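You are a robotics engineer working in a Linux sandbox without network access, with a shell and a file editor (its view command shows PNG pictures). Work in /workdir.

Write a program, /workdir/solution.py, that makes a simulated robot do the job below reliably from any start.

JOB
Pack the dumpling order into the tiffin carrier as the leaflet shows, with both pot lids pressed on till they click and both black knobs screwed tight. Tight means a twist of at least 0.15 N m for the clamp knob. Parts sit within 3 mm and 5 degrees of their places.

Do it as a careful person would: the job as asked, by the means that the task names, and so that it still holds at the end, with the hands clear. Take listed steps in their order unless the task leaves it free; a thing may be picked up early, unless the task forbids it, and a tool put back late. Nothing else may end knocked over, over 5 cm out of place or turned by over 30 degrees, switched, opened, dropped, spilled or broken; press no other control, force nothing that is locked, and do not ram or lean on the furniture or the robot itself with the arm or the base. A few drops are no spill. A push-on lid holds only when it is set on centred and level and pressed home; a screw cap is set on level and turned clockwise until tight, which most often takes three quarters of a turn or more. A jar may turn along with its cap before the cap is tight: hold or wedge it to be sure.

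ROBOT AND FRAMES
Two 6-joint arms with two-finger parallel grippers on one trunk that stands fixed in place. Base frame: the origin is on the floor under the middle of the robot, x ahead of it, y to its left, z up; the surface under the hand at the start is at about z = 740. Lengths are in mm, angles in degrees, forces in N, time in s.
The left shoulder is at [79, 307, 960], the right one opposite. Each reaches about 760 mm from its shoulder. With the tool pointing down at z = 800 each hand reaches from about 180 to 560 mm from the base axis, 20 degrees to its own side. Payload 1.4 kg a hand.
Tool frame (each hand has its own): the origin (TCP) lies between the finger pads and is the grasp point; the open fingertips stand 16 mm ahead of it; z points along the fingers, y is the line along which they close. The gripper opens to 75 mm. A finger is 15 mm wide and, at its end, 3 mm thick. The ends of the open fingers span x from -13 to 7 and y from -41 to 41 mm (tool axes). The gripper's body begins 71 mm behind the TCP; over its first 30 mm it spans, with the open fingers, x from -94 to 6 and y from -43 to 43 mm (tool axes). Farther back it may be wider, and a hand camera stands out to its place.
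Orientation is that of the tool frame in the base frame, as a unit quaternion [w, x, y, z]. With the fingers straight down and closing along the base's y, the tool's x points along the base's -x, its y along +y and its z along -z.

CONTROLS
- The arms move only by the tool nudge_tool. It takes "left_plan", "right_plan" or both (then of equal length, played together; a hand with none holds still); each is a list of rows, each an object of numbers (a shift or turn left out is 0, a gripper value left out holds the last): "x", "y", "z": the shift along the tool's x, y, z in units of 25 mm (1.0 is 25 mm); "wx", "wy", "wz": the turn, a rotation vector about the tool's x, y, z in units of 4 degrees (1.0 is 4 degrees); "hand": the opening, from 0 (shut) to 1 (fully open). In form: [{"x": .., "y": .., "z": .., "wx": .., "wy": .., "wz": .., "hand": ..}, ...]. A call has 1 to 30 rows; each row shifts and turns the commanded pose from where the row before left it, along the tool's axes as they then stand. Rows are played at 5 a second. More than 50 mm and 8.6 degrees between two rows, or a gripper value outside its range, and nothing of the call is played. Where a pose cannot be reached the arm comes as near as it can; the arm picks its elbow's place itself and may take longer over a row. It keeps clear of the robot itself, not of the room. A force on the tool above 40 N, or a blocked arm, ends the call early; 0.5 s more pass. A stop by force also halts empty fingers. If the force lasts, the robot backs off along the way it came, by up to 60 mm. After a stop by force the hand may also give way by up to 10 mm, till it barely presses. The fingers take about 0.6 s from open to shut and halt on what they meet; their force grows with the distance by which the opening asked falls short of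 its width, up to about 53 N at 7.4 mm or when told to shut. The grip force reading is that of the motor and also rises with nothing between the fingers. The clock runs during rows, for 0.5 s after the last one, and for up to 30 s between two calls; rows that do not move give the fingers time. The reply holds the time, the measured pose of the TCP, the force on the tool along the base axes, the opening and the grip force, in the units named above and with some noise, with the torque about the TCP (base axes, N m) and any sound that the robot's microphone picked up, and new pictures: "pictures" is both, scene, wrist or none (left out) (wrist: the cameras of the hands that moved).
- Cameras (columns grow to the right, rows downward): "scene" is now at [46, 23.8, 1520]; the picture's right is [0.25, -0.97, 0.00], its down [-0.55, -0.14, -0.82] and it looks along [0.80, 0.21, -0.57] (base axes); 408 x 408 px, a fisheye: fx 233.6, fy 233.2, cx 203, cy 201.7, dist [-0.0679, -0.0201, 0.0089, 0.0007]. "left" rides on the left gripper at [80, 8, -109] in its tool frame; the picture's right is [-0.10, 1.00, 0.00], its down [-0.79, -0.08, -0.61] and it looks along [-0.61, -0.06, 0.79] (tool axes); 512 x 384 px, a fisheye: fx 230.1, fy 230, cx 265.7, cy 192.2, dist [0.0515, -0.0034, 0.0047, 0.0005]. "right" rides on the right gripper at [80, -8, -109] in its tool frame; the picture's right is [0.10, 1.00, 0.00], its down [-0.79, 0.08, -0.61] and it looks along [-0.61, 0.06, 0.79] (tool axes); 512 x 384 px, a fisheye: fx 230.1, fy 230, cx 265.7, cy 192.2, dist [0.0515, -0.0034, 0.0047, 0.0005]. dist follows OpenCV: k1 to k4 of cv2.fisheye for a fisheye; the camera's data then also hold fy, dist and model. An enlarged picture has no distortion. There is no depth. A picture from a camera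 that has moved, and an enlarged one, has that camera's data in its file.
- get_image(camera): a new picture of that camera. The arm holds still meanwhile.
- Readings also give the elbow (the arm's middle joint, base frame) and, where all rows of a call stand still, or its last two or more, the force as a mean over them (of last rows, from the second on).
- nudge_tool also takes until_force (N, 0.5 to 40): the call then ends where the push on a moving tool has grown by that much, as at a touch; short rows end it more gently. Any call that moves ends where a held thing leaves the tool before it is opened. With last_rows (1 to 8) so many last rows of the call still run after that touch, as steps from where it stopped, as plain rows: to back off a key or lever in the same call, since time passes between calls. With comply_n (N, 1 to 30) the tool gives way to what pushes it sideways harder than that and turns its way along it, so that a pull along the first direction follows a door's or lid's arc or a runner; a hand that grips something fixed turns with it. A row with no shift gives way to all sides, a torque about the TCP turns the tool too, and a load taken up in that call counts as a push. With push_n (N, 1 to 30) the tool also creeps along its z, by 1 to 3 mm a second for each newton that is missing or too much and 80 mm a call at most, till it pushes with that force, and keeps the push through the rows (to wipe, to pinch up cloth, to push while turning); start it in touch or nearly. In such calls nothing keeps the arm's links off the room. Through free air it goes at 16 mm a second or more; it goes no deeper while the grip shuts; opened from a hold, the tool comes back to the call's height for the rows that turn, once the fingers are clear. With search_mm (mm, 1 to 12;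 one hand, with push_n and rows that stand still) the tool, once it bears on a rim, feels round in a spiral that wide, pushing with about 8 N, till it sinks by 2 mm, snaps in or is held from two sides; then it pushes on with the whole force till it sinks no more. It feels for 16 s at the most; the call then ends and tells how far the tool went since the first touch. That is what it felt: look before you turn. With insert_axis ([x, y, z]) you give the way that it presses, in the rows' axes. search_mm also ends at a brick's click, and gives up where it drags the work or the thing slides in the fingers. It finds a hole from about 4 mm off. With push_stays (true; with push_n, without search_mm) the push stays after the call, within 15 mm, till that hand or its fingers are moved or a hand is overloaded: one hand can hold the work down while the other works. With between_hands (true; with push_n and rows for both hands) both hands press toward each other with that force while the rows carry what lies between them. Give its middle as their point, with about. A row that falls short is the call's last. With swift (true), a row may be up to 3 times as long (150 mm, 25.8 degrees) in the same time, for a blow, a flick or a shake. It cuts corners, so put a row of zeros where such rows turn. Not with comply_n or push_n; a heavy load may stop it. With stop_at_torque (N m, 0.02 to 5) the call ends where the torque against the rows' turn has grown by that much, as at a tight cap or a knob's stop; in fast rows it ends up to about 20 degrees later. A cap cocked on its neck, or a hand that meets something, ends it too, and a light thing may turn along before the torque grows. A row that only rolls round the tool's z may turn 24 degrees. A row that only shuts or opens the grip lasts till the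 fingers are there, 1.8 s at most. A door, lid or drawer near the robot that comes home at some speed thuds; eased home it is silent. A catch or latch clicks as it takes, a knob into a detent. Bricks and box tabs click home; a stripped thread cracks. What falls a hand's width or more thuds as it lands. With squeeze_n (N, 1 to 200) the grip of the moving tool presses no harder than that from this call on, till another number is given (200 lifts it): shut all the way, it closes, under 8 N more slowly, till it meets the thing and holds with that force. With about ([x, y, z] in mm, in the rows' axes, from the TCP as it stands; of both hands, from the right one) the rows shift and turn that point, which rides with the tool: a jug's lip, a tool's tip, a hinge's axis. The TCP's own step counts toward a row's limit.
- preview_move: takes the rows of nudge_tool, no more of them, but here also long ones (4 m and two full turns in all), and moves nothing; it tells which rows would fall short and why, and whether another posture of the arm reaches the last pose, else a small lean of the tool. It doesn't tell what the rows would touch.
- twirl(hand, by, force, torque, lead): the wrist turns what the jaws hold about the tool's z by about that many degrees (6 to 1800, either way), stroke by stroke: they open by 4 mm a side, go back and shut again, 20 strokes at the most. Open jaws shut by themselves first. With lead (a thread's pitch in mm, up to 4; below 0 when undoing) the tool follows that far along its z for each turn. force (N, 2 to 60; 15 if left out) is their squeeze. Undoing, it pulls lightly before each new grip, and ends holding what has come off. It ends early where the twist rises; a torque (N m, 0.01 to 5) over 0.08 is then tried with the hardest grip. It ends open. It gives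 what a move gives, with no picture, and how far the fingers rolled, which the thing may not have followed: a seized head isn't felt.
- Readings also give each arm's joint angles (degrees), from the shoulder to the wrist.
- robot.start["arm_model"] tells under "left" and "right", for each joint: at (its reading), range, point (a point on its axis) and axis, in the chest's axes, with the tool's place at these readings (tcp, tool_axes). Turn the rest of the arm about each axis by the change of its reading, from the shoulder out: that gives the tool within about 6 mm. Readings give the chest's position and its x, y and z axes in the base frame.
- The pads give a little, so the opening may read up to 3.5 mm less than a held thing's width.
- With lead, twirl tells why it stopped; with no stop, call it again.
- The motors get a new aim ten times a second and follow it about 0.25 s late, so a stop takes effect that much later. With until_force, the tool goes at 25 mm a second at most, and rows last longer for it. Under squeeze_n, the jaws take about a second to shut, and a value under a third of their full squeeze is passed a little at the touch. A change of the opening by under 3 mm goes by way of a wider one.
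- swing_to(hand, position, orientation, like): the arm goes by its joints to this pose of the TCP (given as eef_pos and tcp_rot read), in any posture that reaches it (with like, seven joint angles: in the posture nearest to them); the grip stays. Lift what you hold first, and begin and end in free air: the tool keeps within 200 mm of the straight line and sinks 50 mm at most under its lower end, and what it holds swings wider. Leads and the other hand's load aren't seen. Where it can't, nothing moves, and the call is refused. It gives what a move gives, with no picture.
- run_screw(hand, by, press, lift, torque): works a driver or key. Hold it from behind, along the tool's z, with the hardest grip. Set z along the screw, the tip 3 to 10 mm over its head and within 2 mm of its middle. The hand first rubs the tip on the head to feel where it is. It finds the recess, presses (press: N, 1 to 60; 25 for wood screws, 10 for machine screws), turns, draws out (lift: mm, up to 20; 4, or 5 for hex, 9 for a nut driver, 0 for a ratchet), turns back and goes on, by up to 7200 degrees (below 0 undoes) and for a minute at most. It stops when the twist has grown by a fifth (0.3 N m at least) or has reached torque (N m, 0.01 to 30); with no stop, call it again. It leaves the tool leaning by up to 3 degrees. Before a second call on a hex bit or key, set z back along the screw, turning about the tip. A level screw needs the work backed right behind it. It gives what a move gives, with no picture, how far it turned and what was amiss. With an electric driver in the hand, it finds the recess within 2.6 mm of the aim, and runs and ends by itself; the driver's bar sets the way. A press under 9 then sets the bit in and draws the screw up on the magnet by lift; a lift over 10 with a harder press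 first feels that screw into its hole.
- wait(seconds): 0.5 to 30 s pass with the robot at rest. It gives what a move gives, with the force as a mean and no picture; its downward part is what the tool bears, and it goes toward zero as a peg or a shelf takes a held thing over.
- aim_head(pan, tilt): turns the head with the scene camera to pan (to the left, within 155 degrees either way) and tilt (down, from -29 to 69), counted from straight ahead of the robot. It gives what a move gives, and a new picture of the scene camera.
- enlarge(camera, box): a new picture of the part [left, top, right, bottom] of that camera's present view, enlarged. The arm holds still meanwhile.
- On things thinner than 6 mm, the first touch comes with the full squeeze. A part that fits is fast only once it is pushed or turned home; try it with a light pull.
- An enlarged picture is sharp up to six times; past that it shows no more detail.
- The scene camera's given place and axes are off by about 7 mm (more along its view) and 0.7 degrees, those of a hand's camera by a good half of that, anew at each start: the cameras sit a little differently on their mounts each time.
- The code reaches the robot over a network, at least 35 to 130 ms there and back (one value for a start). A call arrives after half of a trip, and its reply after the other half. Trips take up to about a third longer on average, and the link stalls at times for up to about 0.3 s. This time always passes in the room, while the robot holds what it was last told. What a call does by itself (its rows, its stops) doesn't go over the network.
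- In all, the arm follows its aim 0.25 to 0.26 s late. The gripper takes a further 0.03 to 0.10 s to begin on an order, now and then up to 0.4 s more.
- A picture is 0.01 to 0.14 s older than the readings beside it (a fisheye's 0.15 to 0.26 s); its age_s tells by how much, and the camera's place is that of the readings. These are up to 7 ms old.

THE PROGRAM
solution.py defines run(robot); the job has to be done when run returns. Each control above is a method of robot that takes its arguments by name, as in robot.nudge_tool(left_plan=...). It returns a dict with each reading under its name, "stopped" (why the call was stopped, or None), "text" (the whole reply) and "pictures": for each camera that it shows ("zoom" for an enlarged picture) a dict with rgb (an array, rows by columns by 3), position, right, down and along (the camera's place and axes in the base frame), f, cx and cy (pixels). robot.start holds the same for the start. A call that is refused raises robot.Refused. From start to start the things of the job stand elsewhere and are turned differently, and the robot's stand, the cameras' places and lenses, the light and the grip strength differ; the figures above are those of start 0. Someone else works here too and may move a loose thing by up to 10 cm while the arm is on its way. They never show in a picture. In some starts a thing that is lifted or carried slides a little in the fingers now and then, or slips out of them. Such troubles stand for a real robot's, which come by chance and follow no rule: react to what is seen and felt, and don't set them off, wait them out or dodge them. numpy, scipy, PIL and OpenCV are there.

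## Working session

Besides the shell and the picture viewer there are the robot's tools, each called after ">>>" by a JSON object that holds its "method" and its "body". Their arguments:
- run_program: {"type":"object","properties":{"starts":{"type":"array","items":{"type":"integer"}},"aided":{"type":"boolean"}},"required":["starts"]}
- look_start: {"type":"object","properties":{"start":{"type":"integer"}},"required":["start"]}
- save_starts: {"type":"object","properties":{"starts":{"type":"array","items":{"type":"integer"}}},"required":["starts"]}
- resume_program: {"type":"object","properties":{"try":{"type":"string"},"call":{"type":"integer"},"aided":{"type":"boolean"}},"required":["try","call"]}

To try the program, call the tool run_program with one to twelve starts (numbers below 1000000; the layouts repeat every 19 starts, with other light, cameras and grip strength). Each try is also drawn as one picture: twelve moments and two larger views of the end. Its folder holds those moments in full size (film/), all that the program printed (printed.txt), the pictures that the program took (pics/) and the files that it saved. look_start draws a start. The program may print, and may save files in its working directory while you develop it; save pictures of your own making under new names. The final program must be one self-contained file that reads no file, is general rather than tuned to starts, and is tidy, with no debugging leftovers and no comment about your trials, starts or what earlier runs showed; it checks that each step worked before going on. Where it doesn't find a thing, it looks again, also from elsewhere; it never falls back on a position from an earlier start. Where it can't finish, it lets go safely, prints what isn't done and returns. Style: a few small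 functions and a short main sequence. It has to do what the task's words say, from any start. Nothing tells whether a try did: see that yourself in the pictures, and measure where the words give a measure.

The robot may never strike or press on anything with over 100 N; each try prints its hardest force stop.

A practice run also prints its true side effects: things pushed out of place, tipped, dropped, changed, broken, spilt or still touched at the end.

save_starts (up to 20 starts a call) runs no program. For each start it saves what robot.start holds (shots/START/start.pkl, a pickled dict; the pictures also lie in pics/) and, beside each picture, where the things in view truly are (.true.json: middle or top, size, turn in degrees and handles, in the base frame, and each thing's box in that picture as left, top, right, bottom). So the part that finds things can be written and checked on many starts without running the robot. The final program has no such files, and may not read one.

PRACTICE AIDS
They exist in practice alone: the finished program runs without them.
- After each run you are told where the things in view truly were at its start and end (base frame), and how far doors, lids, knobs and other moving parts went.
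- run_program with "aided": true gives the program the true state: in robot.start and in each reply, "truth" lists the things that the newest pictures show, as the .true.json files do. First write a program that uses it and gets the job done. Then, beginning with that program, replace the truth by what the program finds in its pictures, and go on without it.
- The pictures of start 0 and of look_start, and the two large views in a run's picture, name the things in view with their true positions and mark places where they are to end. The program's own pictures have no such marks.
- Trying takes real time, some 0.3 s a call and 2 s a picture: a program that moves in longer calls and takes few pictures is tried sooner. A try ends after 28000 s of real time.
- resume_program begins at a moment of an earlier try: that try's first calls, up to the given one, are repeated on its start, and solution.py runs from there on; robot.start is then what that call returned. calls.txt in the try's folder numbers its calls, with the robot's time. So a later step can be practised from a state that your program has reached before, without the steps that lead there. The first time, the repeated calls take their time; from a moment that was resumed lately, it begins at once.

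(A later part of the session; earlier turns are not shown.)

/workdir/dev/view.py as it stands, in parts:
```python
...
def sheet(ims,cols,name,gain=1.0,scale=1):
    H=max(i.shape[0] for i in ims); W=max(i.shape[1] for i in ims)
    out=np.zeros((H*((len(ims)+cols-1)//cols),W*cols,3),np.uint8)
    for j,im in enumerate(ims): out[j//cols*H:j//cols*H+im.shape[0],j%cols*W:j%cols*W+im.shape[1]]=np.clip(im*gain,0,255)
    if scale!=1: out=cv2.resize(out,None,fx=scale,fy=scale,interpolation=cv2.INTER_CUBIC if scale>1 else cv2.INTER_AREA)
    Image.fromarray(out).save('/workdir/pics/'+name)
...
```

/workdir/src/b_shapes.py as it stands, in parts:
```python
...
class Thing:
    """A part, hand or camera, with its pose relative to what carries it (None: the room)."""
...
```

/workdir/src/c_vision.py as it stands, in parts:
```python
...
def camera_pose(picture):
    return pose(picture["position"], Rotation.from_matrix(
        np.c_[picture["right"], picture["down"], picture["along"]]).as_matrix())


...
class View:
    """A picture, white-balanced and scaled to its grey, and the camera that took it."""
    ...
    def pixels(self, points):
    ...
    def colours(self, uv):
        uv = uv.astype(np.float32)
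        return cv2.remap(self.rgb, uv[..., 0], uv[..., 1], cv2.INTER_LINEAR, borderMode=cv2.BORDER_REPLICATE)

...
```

>>> {"method": "run_program", "body": {"starts": [12,13,14,15,16,17,18], "aided": true}}

```text
start 12: the program ran to its end; ended at 14 s after 25 calls; force stops 0; side effects: none; picture: runs/011_start12/film.png
truly, at the start (base frame, mm): carrier frame middle [578.0, 19.0, 815.0], turned -83.0 degrees; parcel tin middle [691.0, 314.0, 758.0], turned 141.0 degrees; steamed leaf parcel middle [508.0, 487.0, 748.0], turned -123.0 degrees; steamed leaf parcel middle [395.0, 336.0, 748.0], turned -18.0 degrees; steamed leaf parcel middle [399.0, 265.0, 748.0], turned 161.0 degrees; parcel tin middle [528.0, -245.0, 758.0], turned -87.0 degrees; steamed leaf parcel middle [410.0, 191.0, 748.0], turned -15.0 degrees; steamed leaf parcel middle [369.0, 92.0, 748.0], turned -88.0 degrees; steamed leaf parcel middle [355.0, -217.0, 748.0], turned 78.0 degrees; sauce tin middle [518.0, 280.0, 758.0], turned -92.0 degrees; sauce pot middle [376.0, -7.0, 751.0], turned -130.0 degrees; sauce pot middle [477.0, 77.0, 751.0], turned -24.0 degrees; chilli dish middle [403.0, -319.0, 750.0], turned 174.0 degrees; tin cover middle [638.0, -220.0, 747.0], turned -88.0 degrees; carrying handle middle [669.0, 60.0, 762.0], turned -84.0 degrees; sauce pot lid middle [464.0, -439.0, 745.0], turned 80.0 degrees
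truly, at the end (base frame, mm): carrier frame middle [578.0, 19.0, 815.0], turned -83.0 degrees; parcel tin middle [691.0, 314.0, 758.0], turned 141.0 degrees; steamed leaf parcel middle [508.0, 487.0, 748.0], turned -123.0 degrees; steamed leaf parcel middle [395.0, 336.0, 748.0], turned -18.0 degrees; steamed leaf parcel middle [399.0, 265.0, 748.0], turned 161.0 degrees; parcel tin middle [528.0, -245.0, 758.0], turned -87.0 degrees; steamed leaf parcel middle [410.0, 191.0, 748.0], turned -15.0 degrees; steamed leaf parcel middle [369.0, 92.0, 748.0], turned -88.0 degrees; steamed leaf parcel middle [355.0, -217.0, 748.0], turned 78.0 degrees; sauce tin middle [518.0, 280.0, 758.0], turned -92.0 degrees; sauce pot middle [376.0, -7.0, 751.0], turned -130.0 degrees; sauce pot middle [477.0, 77.0, 751.0], turned -24.0 degrees; chilli dish middle [403.0, -319.0, 750.0], turned 174.0 degrees; tin cover middle [638.0, -220.0, 747.0], turned -88.0 degrees; carrying handle middle [669.0, 60.0, 762.0], turned -84.0 degrees; sauce pot lid middle [464.0, -439.0, 745.0], turned 80.0 degrees

start 13: the program ran to its end; ended at 13 s after 25 calls; force stops 0; side effects: none; picture: runs/011_start13/film.png
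truly, at the start (base frame, mm): carrier frame middle [652.0, 37.0, 815.0], turned -102.0 degrees; parcel tin middle [733.0, 283.0, 758.0], turned -78.0 degrees; steamed leaf parcel middle [503.0, 373.0, 748.0], turned 10.0 degrees; steamed leaf parcel middle [510.0, 315.0, 748.0], turned 4.0 degrees; steamed leaf parcel middle [511.0, 265.0, 748.0], turned 2.0 degrees; parcel tin middle [629.0, -242.0, 758.0], turned -88.0 degrees; steamed leaf parcel middle [544.0, 473.0, 748.0], turned -142.0 degrees; steamed leaf parcel middle [508.0, 191.0, 748.0], turned 19.0 degrees; steamed leaf parcel middle [513.0, 86.0, 748.0], turned 10.0 degrees; sauce tin middle [609.0, 298.0, 758.0], turned 89.0 degrees; sauce pot middle [516.0, 4.0, 751.0], turned 76.0 degrees; sauce pot middle [480.0, -232.0, 751.0], turned 57.0 degrees; chilli dish middle [580.0, -397.0, 750.0], turned -74.0 degrees; tin cover middle [746.0, -252.0, 747.0], turned -90.0 degrees; carrying handle middle [739.0, 51.0, 762.0], turned -90.0 degrees; sauce pot lid middle [511.0, -127.0, 745.0], turned 102.0 degrees
truly, at the end (base frame, mm): carrier frame middle [652.0, 37.0, 815.0], turned -102.0 degrees; parcel tin middle [733.0, 283.0, 758.0], turned -78.0 degrees; steamed leaf parcel middle [503.0, 373.0, 748.0], turned 10.0 degrees; steamed leaf parcel middle [510.0, 315.0, 748.0], turned 4.0 degrees; steamed leaf parcel middle [511.0, 265.0, 748.0], turned 2.0 degrees; parcel tin middle [629.0, -242.0, 758.0], turned -88.0 degrees; steamed leaf parcel middle [544.0, 473.0, 748.0], turned -142.0 degrees; steamed leaf parcel middle [508.0, 191.0, 748.0], turned 19.0 degrees; steamed leaf parcel middle [513.0, 86.0, 748.0], turned 10.0 degrees; sauce tin middle [609.0, 298.0, 758.0], turned 89.0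 degrees; sauce pot middle [516.0, 4.0, 751.0], turned 76.0 degrees; sauce pot middle [480.0, -232.0, 751.0], turned 57.0 degrees; chilli dish middle [580.0, -397.0, 750.0], turned -74.0 degrees; tin cover middle [746.0, -252.0, 747.0], turned -90.0 degrees; carrying handle middle [739.0, 51.0, 762.0], turned -90.0 degrees; sauce pot lid middle [511.0, -127.0, 745.0], turned 102.0 degrees

start 14: the program ran to its end; ended at 14 s after 25 calls; force stops 0; side effects: none; picture: runs/011_start14/film.png
truly, at the start (base frame, mm): carrier frame middle [577.0, 18.0, 815.0], turned -86.0 degrees; parcel tin middle [725.0, 333.0, 758.0], turned -75.0 degrees; steamed leaf parcel middle [396.0, 435.0, 748.0], turned -61.0 degrees; steamed leaf parcel middle [387.0, 324.0, 748.0], turned 16.0 degrees; steamed leaf parcel middle [385.0, 258.0, 748.0], turned 6.0 degrees; parcel tin middle [522.0, -240.0, 758.0], turned -96.0 degrees; steamed leaf parcel middle [400.0, 195.0, 748.0], turned -10.0 degrees; steamed leaf parcel middle [424.0, 135.0, 748.0], turned 179.0 degrees; steamed leaf parcel middle [385.0, 19.0, 748.0], turned -2.0 degrees; sauce tin middle [518.0, 280.0, 758.0], turned -92.0 degrees; sauce pot middle [447.0, -78.0, 751.0], turned -150.0 degrees; sauce pot middle [366.0, -64.0, 751.0], turned -114.0 degrees; chilli dish middle [405.0, -206.0, 750.0], turned -50.0 degrees; tin cover middle [637.0, -242.0, 747.0], turned -92.0 degrees; carrying handle middle [662.0, 31.0, 762.0], turned -87.0 degrees; sauce pot lid middle [474.0, 51.0, 745.0], turned 94.0 degrees
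truly, at the end (base frame, mm): carrier frame middle [577.0, 18.0, 815.0], turned -86.0 degrees; parcel tin middle [725.0, 333.0, 758.0], turned -75.0 degrees; steamed leaf parcel middle [396.0, 435.0, 748.0], turned -61.0 degrees; steamed leaf parcel middle [387.0, 324.0, 748.0], turned 16.0 degrees; steamed leaf parcel middle [385.0, 258.0, 748.0], turned 6.0 degrees; parcel tin middle [522.0, -240.0, 758.0], turned -96.0 degrees; steamed leaf parcel middle [400.0, 195.0, 748.0], turned -10.0 degrees; steamed leaf parcel middle [424.0, 135.0, 748.0], turned 179.0 degrees; steamed leaf parcel middle [385.0, 19.0, 748.0], turned -2.0 degrees; sauce tin middle [518.0, 280.0, 758.0], turned -92.0 degrees; sauce pot middle [447.0, -78.0, 751.0], turned -150.0 degrees; sauce pot middle [366.0, -64.0, 751.0], turned -114.0 degrees; chilli dish middle [405.0, -206.0, 750.0], turned -50.0 degrees; tin cover middle [637.0, -242.0, 747.0], turned -92.0 degrees; carrying handle middle [662.0, 31.0, 762.0], turned -87.0 degrees; sauce pot lid middle [474.0, 51.0, 745.0], turned 94.0 degrees

start 15: the program ran to its end; ended at 15 s after 25 calls; force stops 0; side effects: none; picture: runs/011_start15/film.png
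truly, at the start (base frame, mm): carrier frame middle [633.0, 96.0, 815.0], turned -86.0 degrees; parcel tin middle [745.0, 427.0, 758.0], turned 177.0 degrees; steamed leaf parcel middle [436.0, 506.0, 748.0], turned -101.0 degrees; steamed leaf parcel middle [547.0, 505.0, 748.0], turned 48.0 degrees; steamed leaf parcel middle [445.0, 286.0, 748.0], turned -160.0 degrees; parcel tin middle [553.0, -211.0, 758.0], turned 91.0 degrees; steamed leaf parcel middle [687.0, 276.0, 748.0], turned 68.0 degrees; steamed leaf parcel middle [446.0, 173.0, 748.0], turned -113.0 degrees; steamed leaf parcel middle [526.0, 136.0, 748.0], turned 88.0 degrees; sauce tin middle [571.0, 345.0, 758.0], turned -87.0 degrees; sauce pot middle [575.0, -62.0, 751.0], turned -62.0 degrees; sauce pot middle [522.0, 33.0, 751.0], turned 43.0 degrees; chilli dish middle [518.0, -385.0, 750.0], turned 79.0 degrees; tin cover middle [667.0, -169.0, 747.0], turned -91.0 degrees; carrying handle middle [731.0, 80.0, 762.0], turned -89.0 degrees; sauce pot lid middle [489.0, -48.0, 745.0], turned 120.0 degrees
truly, at the end (base frame, mm): carrier frame middle [633.0, 96.0, 815.0], turned -86.0 degrees; parcel tin middle [745.0, 427.0, 758.0], turned 177.0 degrees; steamed leaf parcel middle [436.0, 506.0, 748.0], turned -101.0 degrees; steamed leaf parcel middle [547.0, 505.0, 748.0], turned 48.0 degrees; steamed leaf parcel middle [445.0, 286.0, 748.0], turned -160.0 degrees; parcel tin middle [553.0, -211.0, 758.0], turned 91.0 degrees; steamed leaf parcel middle [687.0, 276.0, 748.0], turned 68.0 degrees; steamed leaf parcel middle [446.0, 173.0, 748.0], turned -113.0 degrees; steamed leaf parcel middle [526.0, 136.0, 748.0], turned 88.0 degrees; sauce tin middle [571.0, 345.0, 758.0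], turned -87.0 degrees; sauce pot middle [575.0, -62.0, 751.0], turned -62.0 degrees; sauce pot middle [522.0, 33.0, 751.0], turned 43.0 degrees; chilli dish middle [518.0, -385.0, 750.0], turned 79.0 degrees; tin cover middle [667.0, -169.0, 747.0], turned -91.0 degrees; carrying handle middle [731.0, 80.0, 762.0], turned -89.0 degrees; sauce pot lid middle [489.0, -48.0, 745.0], turned 120.0 degrees

start 16: the program ran to its end; ended at 12 s after 25 calls; force stops 1, the hardest at 40 N; side effects: none; picture: runs/011_start16/film.png
truly, at the start (base frame, mm): carrier frame middle [603.0, -20.0, 815.0], turned -90.0 degrees; parcel tin middle [751.0, 279.0, 758.0], turned -94.0 degrees; steamed leaf parcel middle [588.0, 393.0, 748.0], turned -33.0 degrees; steamed leaf parcel middle [448.0, 311.0, 748.0], turned 118.0 degrees; steamed leaf parcel middle [673.0, 30.0, 748.0], turned -89.0 degrees; parcel tin middle [570.0, -300.0, 758.0], turned -90.0 degrees; steamed leaf parcel middle [398.0, -4.0, 748.0], turned 89.0 degrees; steamed leaf parcel middle [436.0, 108.0, 748.0], turned -53.0 degrees; steamed leaf parcel middle [484.0, 30.0, 748.0], turned -7.0 degrees; sauce tin middle [555.0, 222.0, 758.0], turned -87.0 degrees; sauce pot middle [511.0, -134.0, 751.0], turned 130.0 degrees; sauce pot middle [434.0, -79.0, 751.0], turned 17.0 degrees; chilli dish middle [408.0, -394.0, 750.0], turned 68.0 degrees; tin cover middle [711.0, -295.0, 747.0], turned -90.0 degrees; carrying handle middle [733.0, 29.0, 762.0], turned -95.0 degrees; sauce pot lid middle [477.0, -217.0, 745.0], turned -21.0 degrees
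truly, at the end (base frame, mm): carrier frame middle [603.0, -20.0, 815.0], turned -90.0 degrees; parcel tin middle [751.0, 279.0, 758.0], turned -94.0 degrees; steamed leaf parcel middle [588.0, 393.0, 748.0], turned -33.0 degrees; steamed leaf parcel middle [448.0, 311.0, 748.0], turned 118.0 degrees; steamed leaf parcel middle [673.0, 30.0, 748.0], turned -89.0 degrees; parcel tin middle [570.0, -300.0, 758.0], turned -90.0 degrees; steamed leaf parcel middle [398.0, -4.0, 748.0], turned 89.0 degrees; steamed leaf parcel middle [436.0, 108.0, 748.0], turned -53.0 degrees; steamed leaf parcel middle [484.0, 30.0, 748.0], turned -7.0 degrees; sauce tin middle [555.0, 222.0, 758.0], turned -87.0 degrees; sauce pot middle [511.0, -134.0, 751.0], turned 130.0 degrees; sauce pot middle [434.0, -79.0, 751.0], turned 17.0 degrees; chilli dish middle [408.0, -394.0, 750.0], turned 68.0 degrees; tin cover middle [711.0, -295.0, 747.0], turned -90.0 degrees; carrying handle middle [733.0, 29.0, 762.0], turned -95.0 degrees; sauce pot lid middle [477.0, -217.0, 745.0], turned -21.0 degrees

start 17: the program ran to its end; ended at 15 s after 25 calls; force stops 0; side effects: none; picture: runs/011_start17/film.png
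truly, at the start (base frame, mm): carrier frame middle [534.0, 16.0, 815.0], turned -99.0 degrees; parcel tin middle [595.0, 305.0, 758.0], turned -91.0 degrees; steamed leaf parcel middle [362.0, 462.0, 748.0], turned -40.0 degrees; steamed leaf parcel middle [364.0, 320.0, 748.0], turned -11.0 degrees; steamed leaf parcel middle [550.0, 473.0, 748.0], turned -173.0 degrees; parcel tin middle [443.0, -224.0, 758.0], turned -91.0 degrees; steamed leaf parcel middle [348.0, 201.0, 748.0], turned 0.0 degrees; steamed leaf parcel middle [342.0, 265.0, 748.0], turned 2.0 degrees; steamed leaf parcel middle [423.0, 100.0, 748.0], turned 77.0 degrees; sauce tin middle [470.0, 266.0, 758.0], turned -91.0 degrees; sauce pot middle [360.0, 86.0, 751.0], turned -151.0 degrees; sauce pot middle [331.0, -16.0, 751.0], turned 98.0 degrees; chilli dish middle [376.0, -395.0, 750.0], turned 134.0 degrees; tin cover middle [672.0, -300.0, 747.0], turned 80.0 degrees; carrying handle middle [625.0, 14.0, 762.0], turned 85.0 degrees; sauce pot lid middle [342.0, -146.0, 745.0], turned 80.0 degrees
truly, at the end (base frame, mm): carrier frame middle [534.0, 16.0, 815.0], turned -99.0 degrees; parcel tin middle [595.0, 305.0, 758.0], turned -91.0 degrees; steamed leaf parcel middle [362.0, 462.0, 748.0], turned -40.0 degrees; steamed leaf parcel middle [364.0, 320.0, 748.0], turned -11.0 degrees; steamed leaf parcel middle [550.0, 473.0, 748.0], turned -173.0 degrees; parcel tin middle [443.0, -224.0, 758.0], turned -91.0 degrees; steamed leaf parcel middle [348.0, 201.0, 748.0], turned 0.0 degrees; steamed leaf parcel middle [342.0, 265.0, 748.0], turned 2.0 degrees; steamed leaf parcel middle [423.0, 100.0, 748.0], turned 77.0 degrees; sauce tin middle [470.0, 266.0, 758.0], turned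 -91.0 degrees; sauce pot middle [360.0, 86.0, 751.0], turned -151.0 degrees; sauce pot middle [331.0, -16.0, 751.0], turned 98.0 degrees; chilli dish middle [376.0, -395.0, 750.0], turned 134.0 degrees; tin cover middle [672.0, -300.0, 747.0], turned 80.0 degrees; carrying handle middle [625.0, 14.0, 762.0], turned 85.0 degrees; sauce pot lid middle [342.0, -146.0, 745.0], turned 80.0 degrees

start 18: the program ran to its end; ended at 13 s after 25 calls; force stops 0; side effects: none; picture: runs/011_start18/film.png
truly, at the start (base frame, mm): carrier frame middle [651.0, 129.0, 815.0], turned -93.0 degrees; parcel tin middle [742.0, 380.0, 758.0], turned -88.0 degrees; steamed leaf parcel middle [494.0, 505.0, 748.0], turned 93.0 degrees; steamed leaf parcel middle [491.0, 440.0, 748.0], turned 0.0 degrees; steamed leaf parcel middle [486.0, 387.0, 748.0], turned -172.0 degrees; parcel tin middle [634.0, -121.0, 758.0], turned -90.0 degrees; steamed leaf parcel middle [560.0, 575.0, 748.0], turned 70.0 degrees; steamed leaf parcel middle [501.0, 292.0, 748.0], turned 1.0 degrees; steamed leaf parcel middle [557.0, 201.0, 748.0], turned -102.0 degrees; sauce tin middle [617.0, 362.0, 758.0], turned -82.0 degrees; sauce pot middle [561.0, 90.0, 751.0], turned -22.0 degrees; sauce pot middle [498.0, -21.0, 751.0], turned 117.0 degrees; chilli dish middle [562.0, -294.0, 750.0], turned -58.0 degrees; tin cover middle [763.0, -151.0, 747.0], turned -87.0 degrees; carrying handle middle [747.0, 144.0, 762.0], turned -75.0 degrees; sauce pot lid middle [524.0, -126.0, 745.0], turned 87.0 degrees
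truly, at the end (base frame, mm): carrier frame middle [651.0, 129.0, 815.0], turned -93.0 degrees; parcel tin middle [742.0, 380.0, 758.0], turned -88.0 degrees; steamed leaf parcel middle [494.0, 505.0, 748.0], turned 93.0 degrees; steamed leaf parcel middle [491.0, 440.0, 748.0], turned 0.0 degrees; steamed leaf parcel middle [486.0, 387.0, 748.0], turned -172.0 degrees; parcel tin middle [634.0, -121.0, 758.0], turned -90.0 degrees; steamed leaf parcel middle [560.0, 575.0, 748.0], turned 70.0 degrees; steamed leaf parcel middle [501.0, 292.0, 748.0], turned 1.0 degrees; steamed leaf parcel middle [557.0, 201.0, 748.0], turned -102.0 degrees; sauce tin middle [617.0, 362.0, 758.0], turned -82.0 degrees; sauce pot middle [561.0, 90.0, 751.0], turned -22.0 degrees; sauce pot middle [498.0, -21.0, 751.0], turned 117.0 degrees; chilli dish middle [562.0, -294.0, 750.0], turned -58.0 degrees; tin cover middle [763.0, -151.0, 747.0], turned -87.0 degrees; carrying handle middle [747.0, 144.0, 762.0], turned -75.0 degrees; sauce pot lid middle [524.0, -126.0, 745.0], turned 87.0 degrees
```

```bash
cd /workdir; ls -d runs/01*; ls -l --time-style=full-iso runs/010_start*/log.pkl | awk '{print $7,$9}'
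```

```text
runs/010_start0
runs/010_start1
runs/010_start10
runs/010_start11
runs/010_start2
runs/010_start3
runs/010_start4
runs/010_start5
runs/010_start6
runs/010_start7
runs/010_start8
runs/010_start9
runs/011_start12
runs/011_start13
runs/011_start14
runs/011_start15
runs/011_start16
runs/011_start17
runs/011_start18
18:45:40.742472258 runs/010_start0/log.pkl
18:46:09.842473486 runs/010_start1/log.pkl
18:46:33.086474466 runs/010_start10/log.pkl
18:46:07.602473391 runs/010_start11/log.pkl
18:46:27.746474241 runs/010_start2/log.pkl
18:45:43.786472387 runs/010_start3/log.pkl
18:46:11.802473568 runs/010_start4/log.pkl
18:45:44.230472405 runs/010_start5/log.pkl
18:46:27.270474221 runs/010_start6/log.pkl
18:46:10.378473508 runs/010_start7/log.pkl
18:45:41.674472298 runs/010_start8/log.pkl
18:46:29.366474309 runs/010_start9/log.pkl
```

```bash
cd /workdir; python3 - <<'E'
import pickle,sys,glob
sys.path.insert(0,'dev')
from view import *
from base import *
ims=[]
for s in range(19):
    L=pickle.load(open(glob.glob(f'runs/01[01]_start{s}/log.pkl')[0],'rb'))
    for i,(n,k,r) in enumerate(L):
        if r.get('stopped'): print(s,i,n,k['hand'],k['position'],r[k['hand']+'_eef_pos'],r[k['hand']+'_wrist_force'],r['stopped'][:70])
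    print(s,L[0][2]['left_eef_pos'],L[0][2]['right_eef_pos'],end=' | ')
    ims.append(L[3][2]['pictures']['scene']['rgb'][70:330])
sheet(ims,4,'a.png',1.4,1.15)
E
```

```text
0 2 swing_to left [220.0, 500.0, 1000.0] [267.7, 424.3, 978.8] [1.1, -1.0, 0.0] stopped (left hand): the arm was blocked (forearm on something outside
0 19 swing_to left [220.0, 500.0, 1000.0] [366.9, 440.2, 976.9] [0.3, -1.0, 0.2] stopped (left hand): the force on the tool passed its limit at 40 N (t
0 [293.3, 409.1, 961.0] [360.5, -303.2, 962.4] | 1 19 swing_to left [220.0, 500.0, 1000.0] [236.9, 490.7, 999.4] [-0.1, -0.7, 0.4] stopped (left hand): the arm was blocked (forearm on something outside
1 [250.5, 479.7, 961.1] [309.1, -127.2, 962.8] | 2 2 swing_to left [220.0, 500.0, 1000.0] [303.9, 401.9, 1005.8] [-1.2, -0.7, -1.0] stopped (left hand): the force on the tool passed its limit at 40 N (t
2 19 swing_to left [220.0, 500.0, 1000.0] [374.1, 441.7, 972.2] [-2.0, -0.3, -2.3] stopped (left hand): the force on the tool passed its limit at 40 N (t
2 [254.5, 96.8, 1023.9] [347.6, -186.3, 962.2] | 3 [241.5, 484.6, 963.2] [259.1, -82.4, 1012.7] | 4 2 swing_to left [220.0, 500.0, 1000.0] [276.0, 420.5, 971.3] [1.3, -0.4, 0.5] stopped (left hand): the arm was blocked (forearm on something outside
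4 19 swing_to left [220.0, 500.0, 1000.0] [375.4, 437.7, 974.3] [-1.2, -0.7, -1.0] stopped (left hand): the force on the tool passed its limit at 40 N (t
4 [290.3, 415.3, 958.8] [222.7, -500.8, 987.8] | 5 2 swing_to left [220.0, 500.0, 1000.0] [257.0, 459.6, 978.6] [0.1, 0.9, 0.0] stopped (left hand): the arm was blocked; the commanded pose is now th
5 19 swing_to left [220.0, 500.0, 1000.0] [319.3, 480.3, 987.1] [-0.9, 1.0, -0.2] stopped (left hand): the force on the tool passed its limit at 40 N (t
5 [282.1, 431.3, 959.8] [290.7, -163.7, 985.4] | 6 2 swing_to left [220.0, 500.0, 1000.0] [247.7, 449.4, 982.9] [1.5, -0.5, 0.8] stopped (left hand): the arm was blocked (forearm on something outside
6 19 swing_to left [220.0, 500.0, 1000.0] [291.2, 462.9, 991.8] [-1.5, -1.9, -1.1] stopped (left hand): the arm was blocked; the commanded pose is now th
6 [273.9, 448.6, 960.3] [297.0, -152.3, 1015.9] | 7 2 swing_to left [220.0, 500.0, 1000.0] [236.3, 489.7, 1000.1] [1.2, 1.2, 0.1] stopped (left hand): the force on the tool passed its limit at 40 N (t
7 19 swing_to left [220.0, 500.0, 1000.0] [256.2, 500.5, 994.7] [0.5, -0.5, 1.0] stopped (left hand): the force on the tool passed its limit at 40 N (t
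7 [287.6, 169.5, 1024.9] [253.9, -96.1, 1017.1] | 8 [334.1, 212.0, 961.7] [283.9, -430.6, 959.8] | 9 [351.0, 180.7, 961.9] [310.8, -122.1, 1001.7] | 10 19 swing_to left [220.0, 500.0, 1000.0] [266.6, 498.2, 992.8] [-0.6, -0.8, 0.0] stopped (left hand): the force on the tool passed its limit at 40 N (t
10 [280.6, 436.4, 961.8] [290.5, -165.4, 994.1] | 11 [298.3, 257.1, 962.0] [269.5, -45.2, 996.4] | 12 2 swing_to left [220.0, 500.0, 1000.0] [269.8, 449.5, 998.9] [-0.4, -0.9, -0.4] stopped (left hand): the arm was blocked (forearm on something outside
12 19 swing_to left [220.0, 500.0, 1000.0] [289.8, 472.4, 992.1] [-2.7, -1.9, -0.7] stopped (left hand): the arm was blocked; the commanded pose is now th
12 [316.8, 99.4, 961.7] [333.4, -210.1, 962.2] | 13 2 swing_to left [220.0, 500.0, 1000.0] [239.3, 447.1, 991.7] [0.0, -1.2, -0.3] stopped (left hand): the arm was blocked; the commanded pose is now th
13 19 swing_to left [220.0, 500.0, 1000.0] [298.0, 477.5, 991.0] [2.3, -0.4, 0.5] stopped (left hand): the arm was blocked (forearm on something outside
13 [273.4, 443.3, 959.6] [280.6, -181.5, 1020.2] | 14 2 swing_to left [220.0, 500.0, 1000.0] [252.7, 458.8, 1001.7] [-0.1, -1.5, -0.5] stopped (left hand): the arm was blocked (forearm on something outside
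14 19 swing_to left [220.0, 500.0, 1000.0] [281.9, 469.4, 994.3] [-0.4, 2.6, -2.8] stopped (left hand): the arm was blocked; the commanded pose is now th
14 [274.2, 443.4, 998.8] [301.5, -144.3, 963.1] | 15 19 swing_to left [220.0, 500.0, 1000.0] [237.0, 492.5, 999.8] [-1.4, -0.9, -0.4] stopped (left hand): the arm was blocked (forearm on something outside
15 [260.8, 465.2, 960.3] [314.8, -108.3, 961.9] | 16 2 swing_to left [220.0, 500.0, 1000.0] [280.9, 433.8, 985.8] [-0.7, -1.6, -0.3] stopped (left hand): the arm was blocked (forearm on something outside
16 19 swing_to left [220.0, 500.0, 1000.0] [377.9, 437.6, 973.0] [-1.7, -2.1, 0.5] stopped (left hand): the force on the tool passed its limit at 40 N (t
16 [292.5, 417.6, 982.7] [313.5, -239.8, 962.4] | 17 2 swing_to left [220.0, 500.0, 1000.0] [276.7, 434.0, 1002.3] [0.9, -1.4, -0.1] stopped (left hand): the arm was blocked; the commanded pose is now th
17 19 swing_to left [220.0, 500.0, 1000.0] [270.6, 446.9, 993.3] [-0.3, -1.6, -1.7] stopped (left hand): the arm was blocked (forearm on something outside
17 [301.7, 139.8, 997.5] [307.6, -128.5, 962.5] | 18 [245.5, 487.3, 961.7] [277.7, -440.9, 960.6] | 
```

View /workdir/pics/a.png

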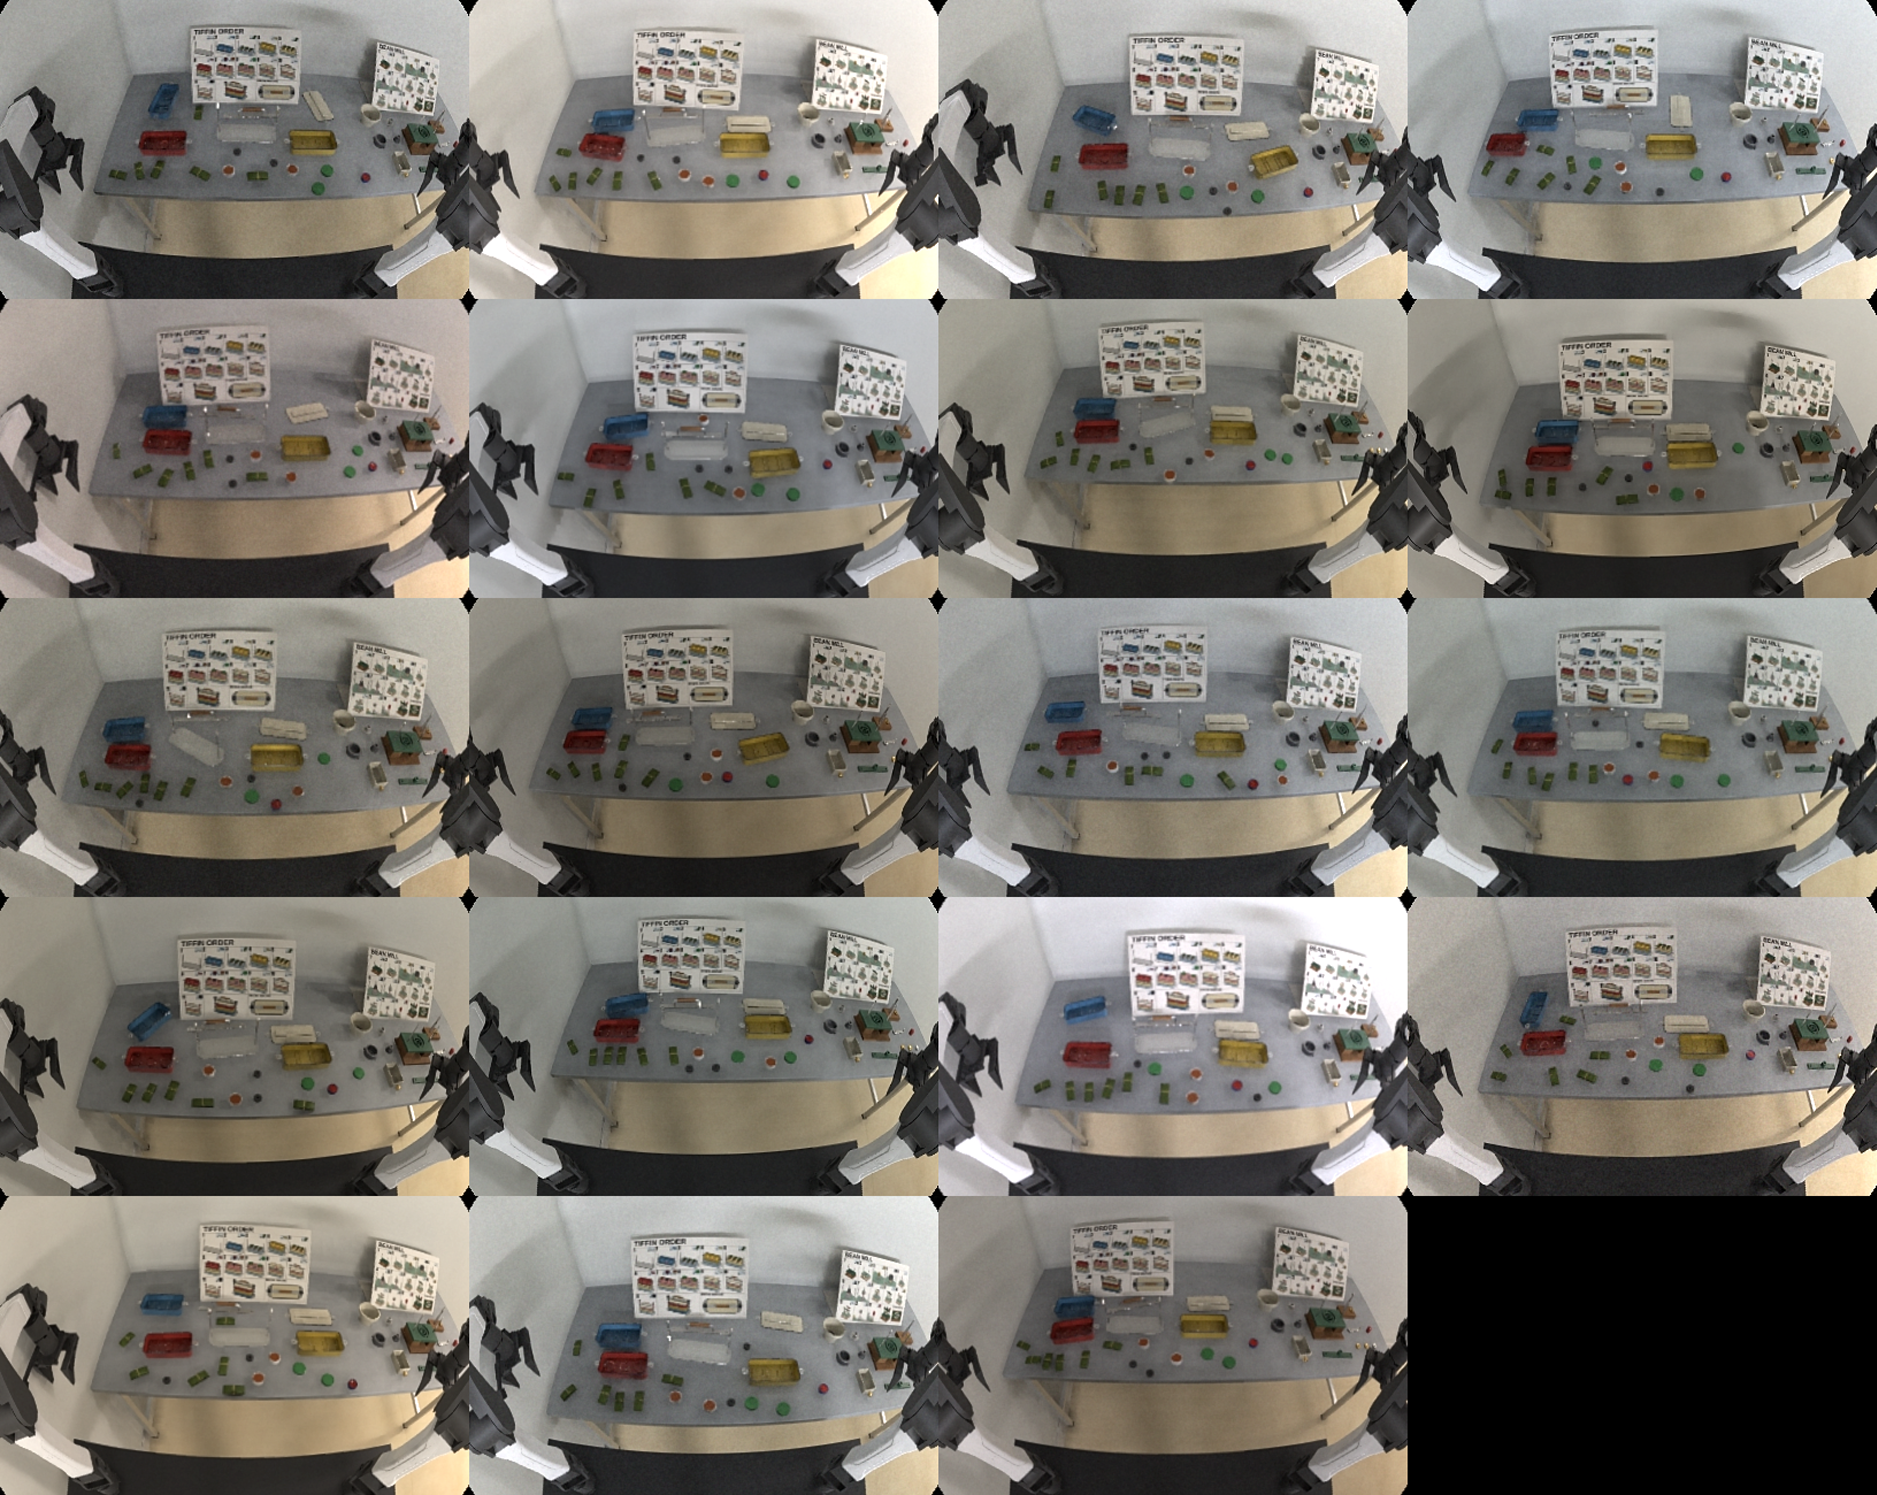

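```bash
cd /workdir/dev; cat > t6.py <<'E'
from load import *
def logs(s): return pickle.load(open(glob.glob(f'/workdir/runs/01[01]_start{s}/log.pkl')[0],'rb'))
if __name__=='__main__':
  ims=[]
  for s in (0,5,11,13,14,18):
    L=logs(s); P=[r['pictures']['zoom'] for n,k,r in L[4:14]]
    cam=Thing('cam',camera_pose(P[0])); V=[View(p,cam) for p in P]
    X,Y=np.meshgrid(np.arange(940,260,-1.5),np.arange(760,-600,-1.5),indexing='ij'); G=np.stack([X,Y,X*0+740],-1)
    out=np.zeros(G.shape,np.float32); best=np.zeros(X.shape)
    for v,p in zip(V,P):
        uv=v.pixels(G); d=np.minimum(uv,v.size-uv).min(-1); m=d>best; v.rgb=p['rgb'].astype(np.float32); out[m]=v.colours(uv)[m]; best[m]=d[m]
    ims.append(out*130/np.median(out[250:350,300:600],(0,1)))
  sheet(ims,2,'a.png')
E
python3 t6.py
```

```text
(no output)
```

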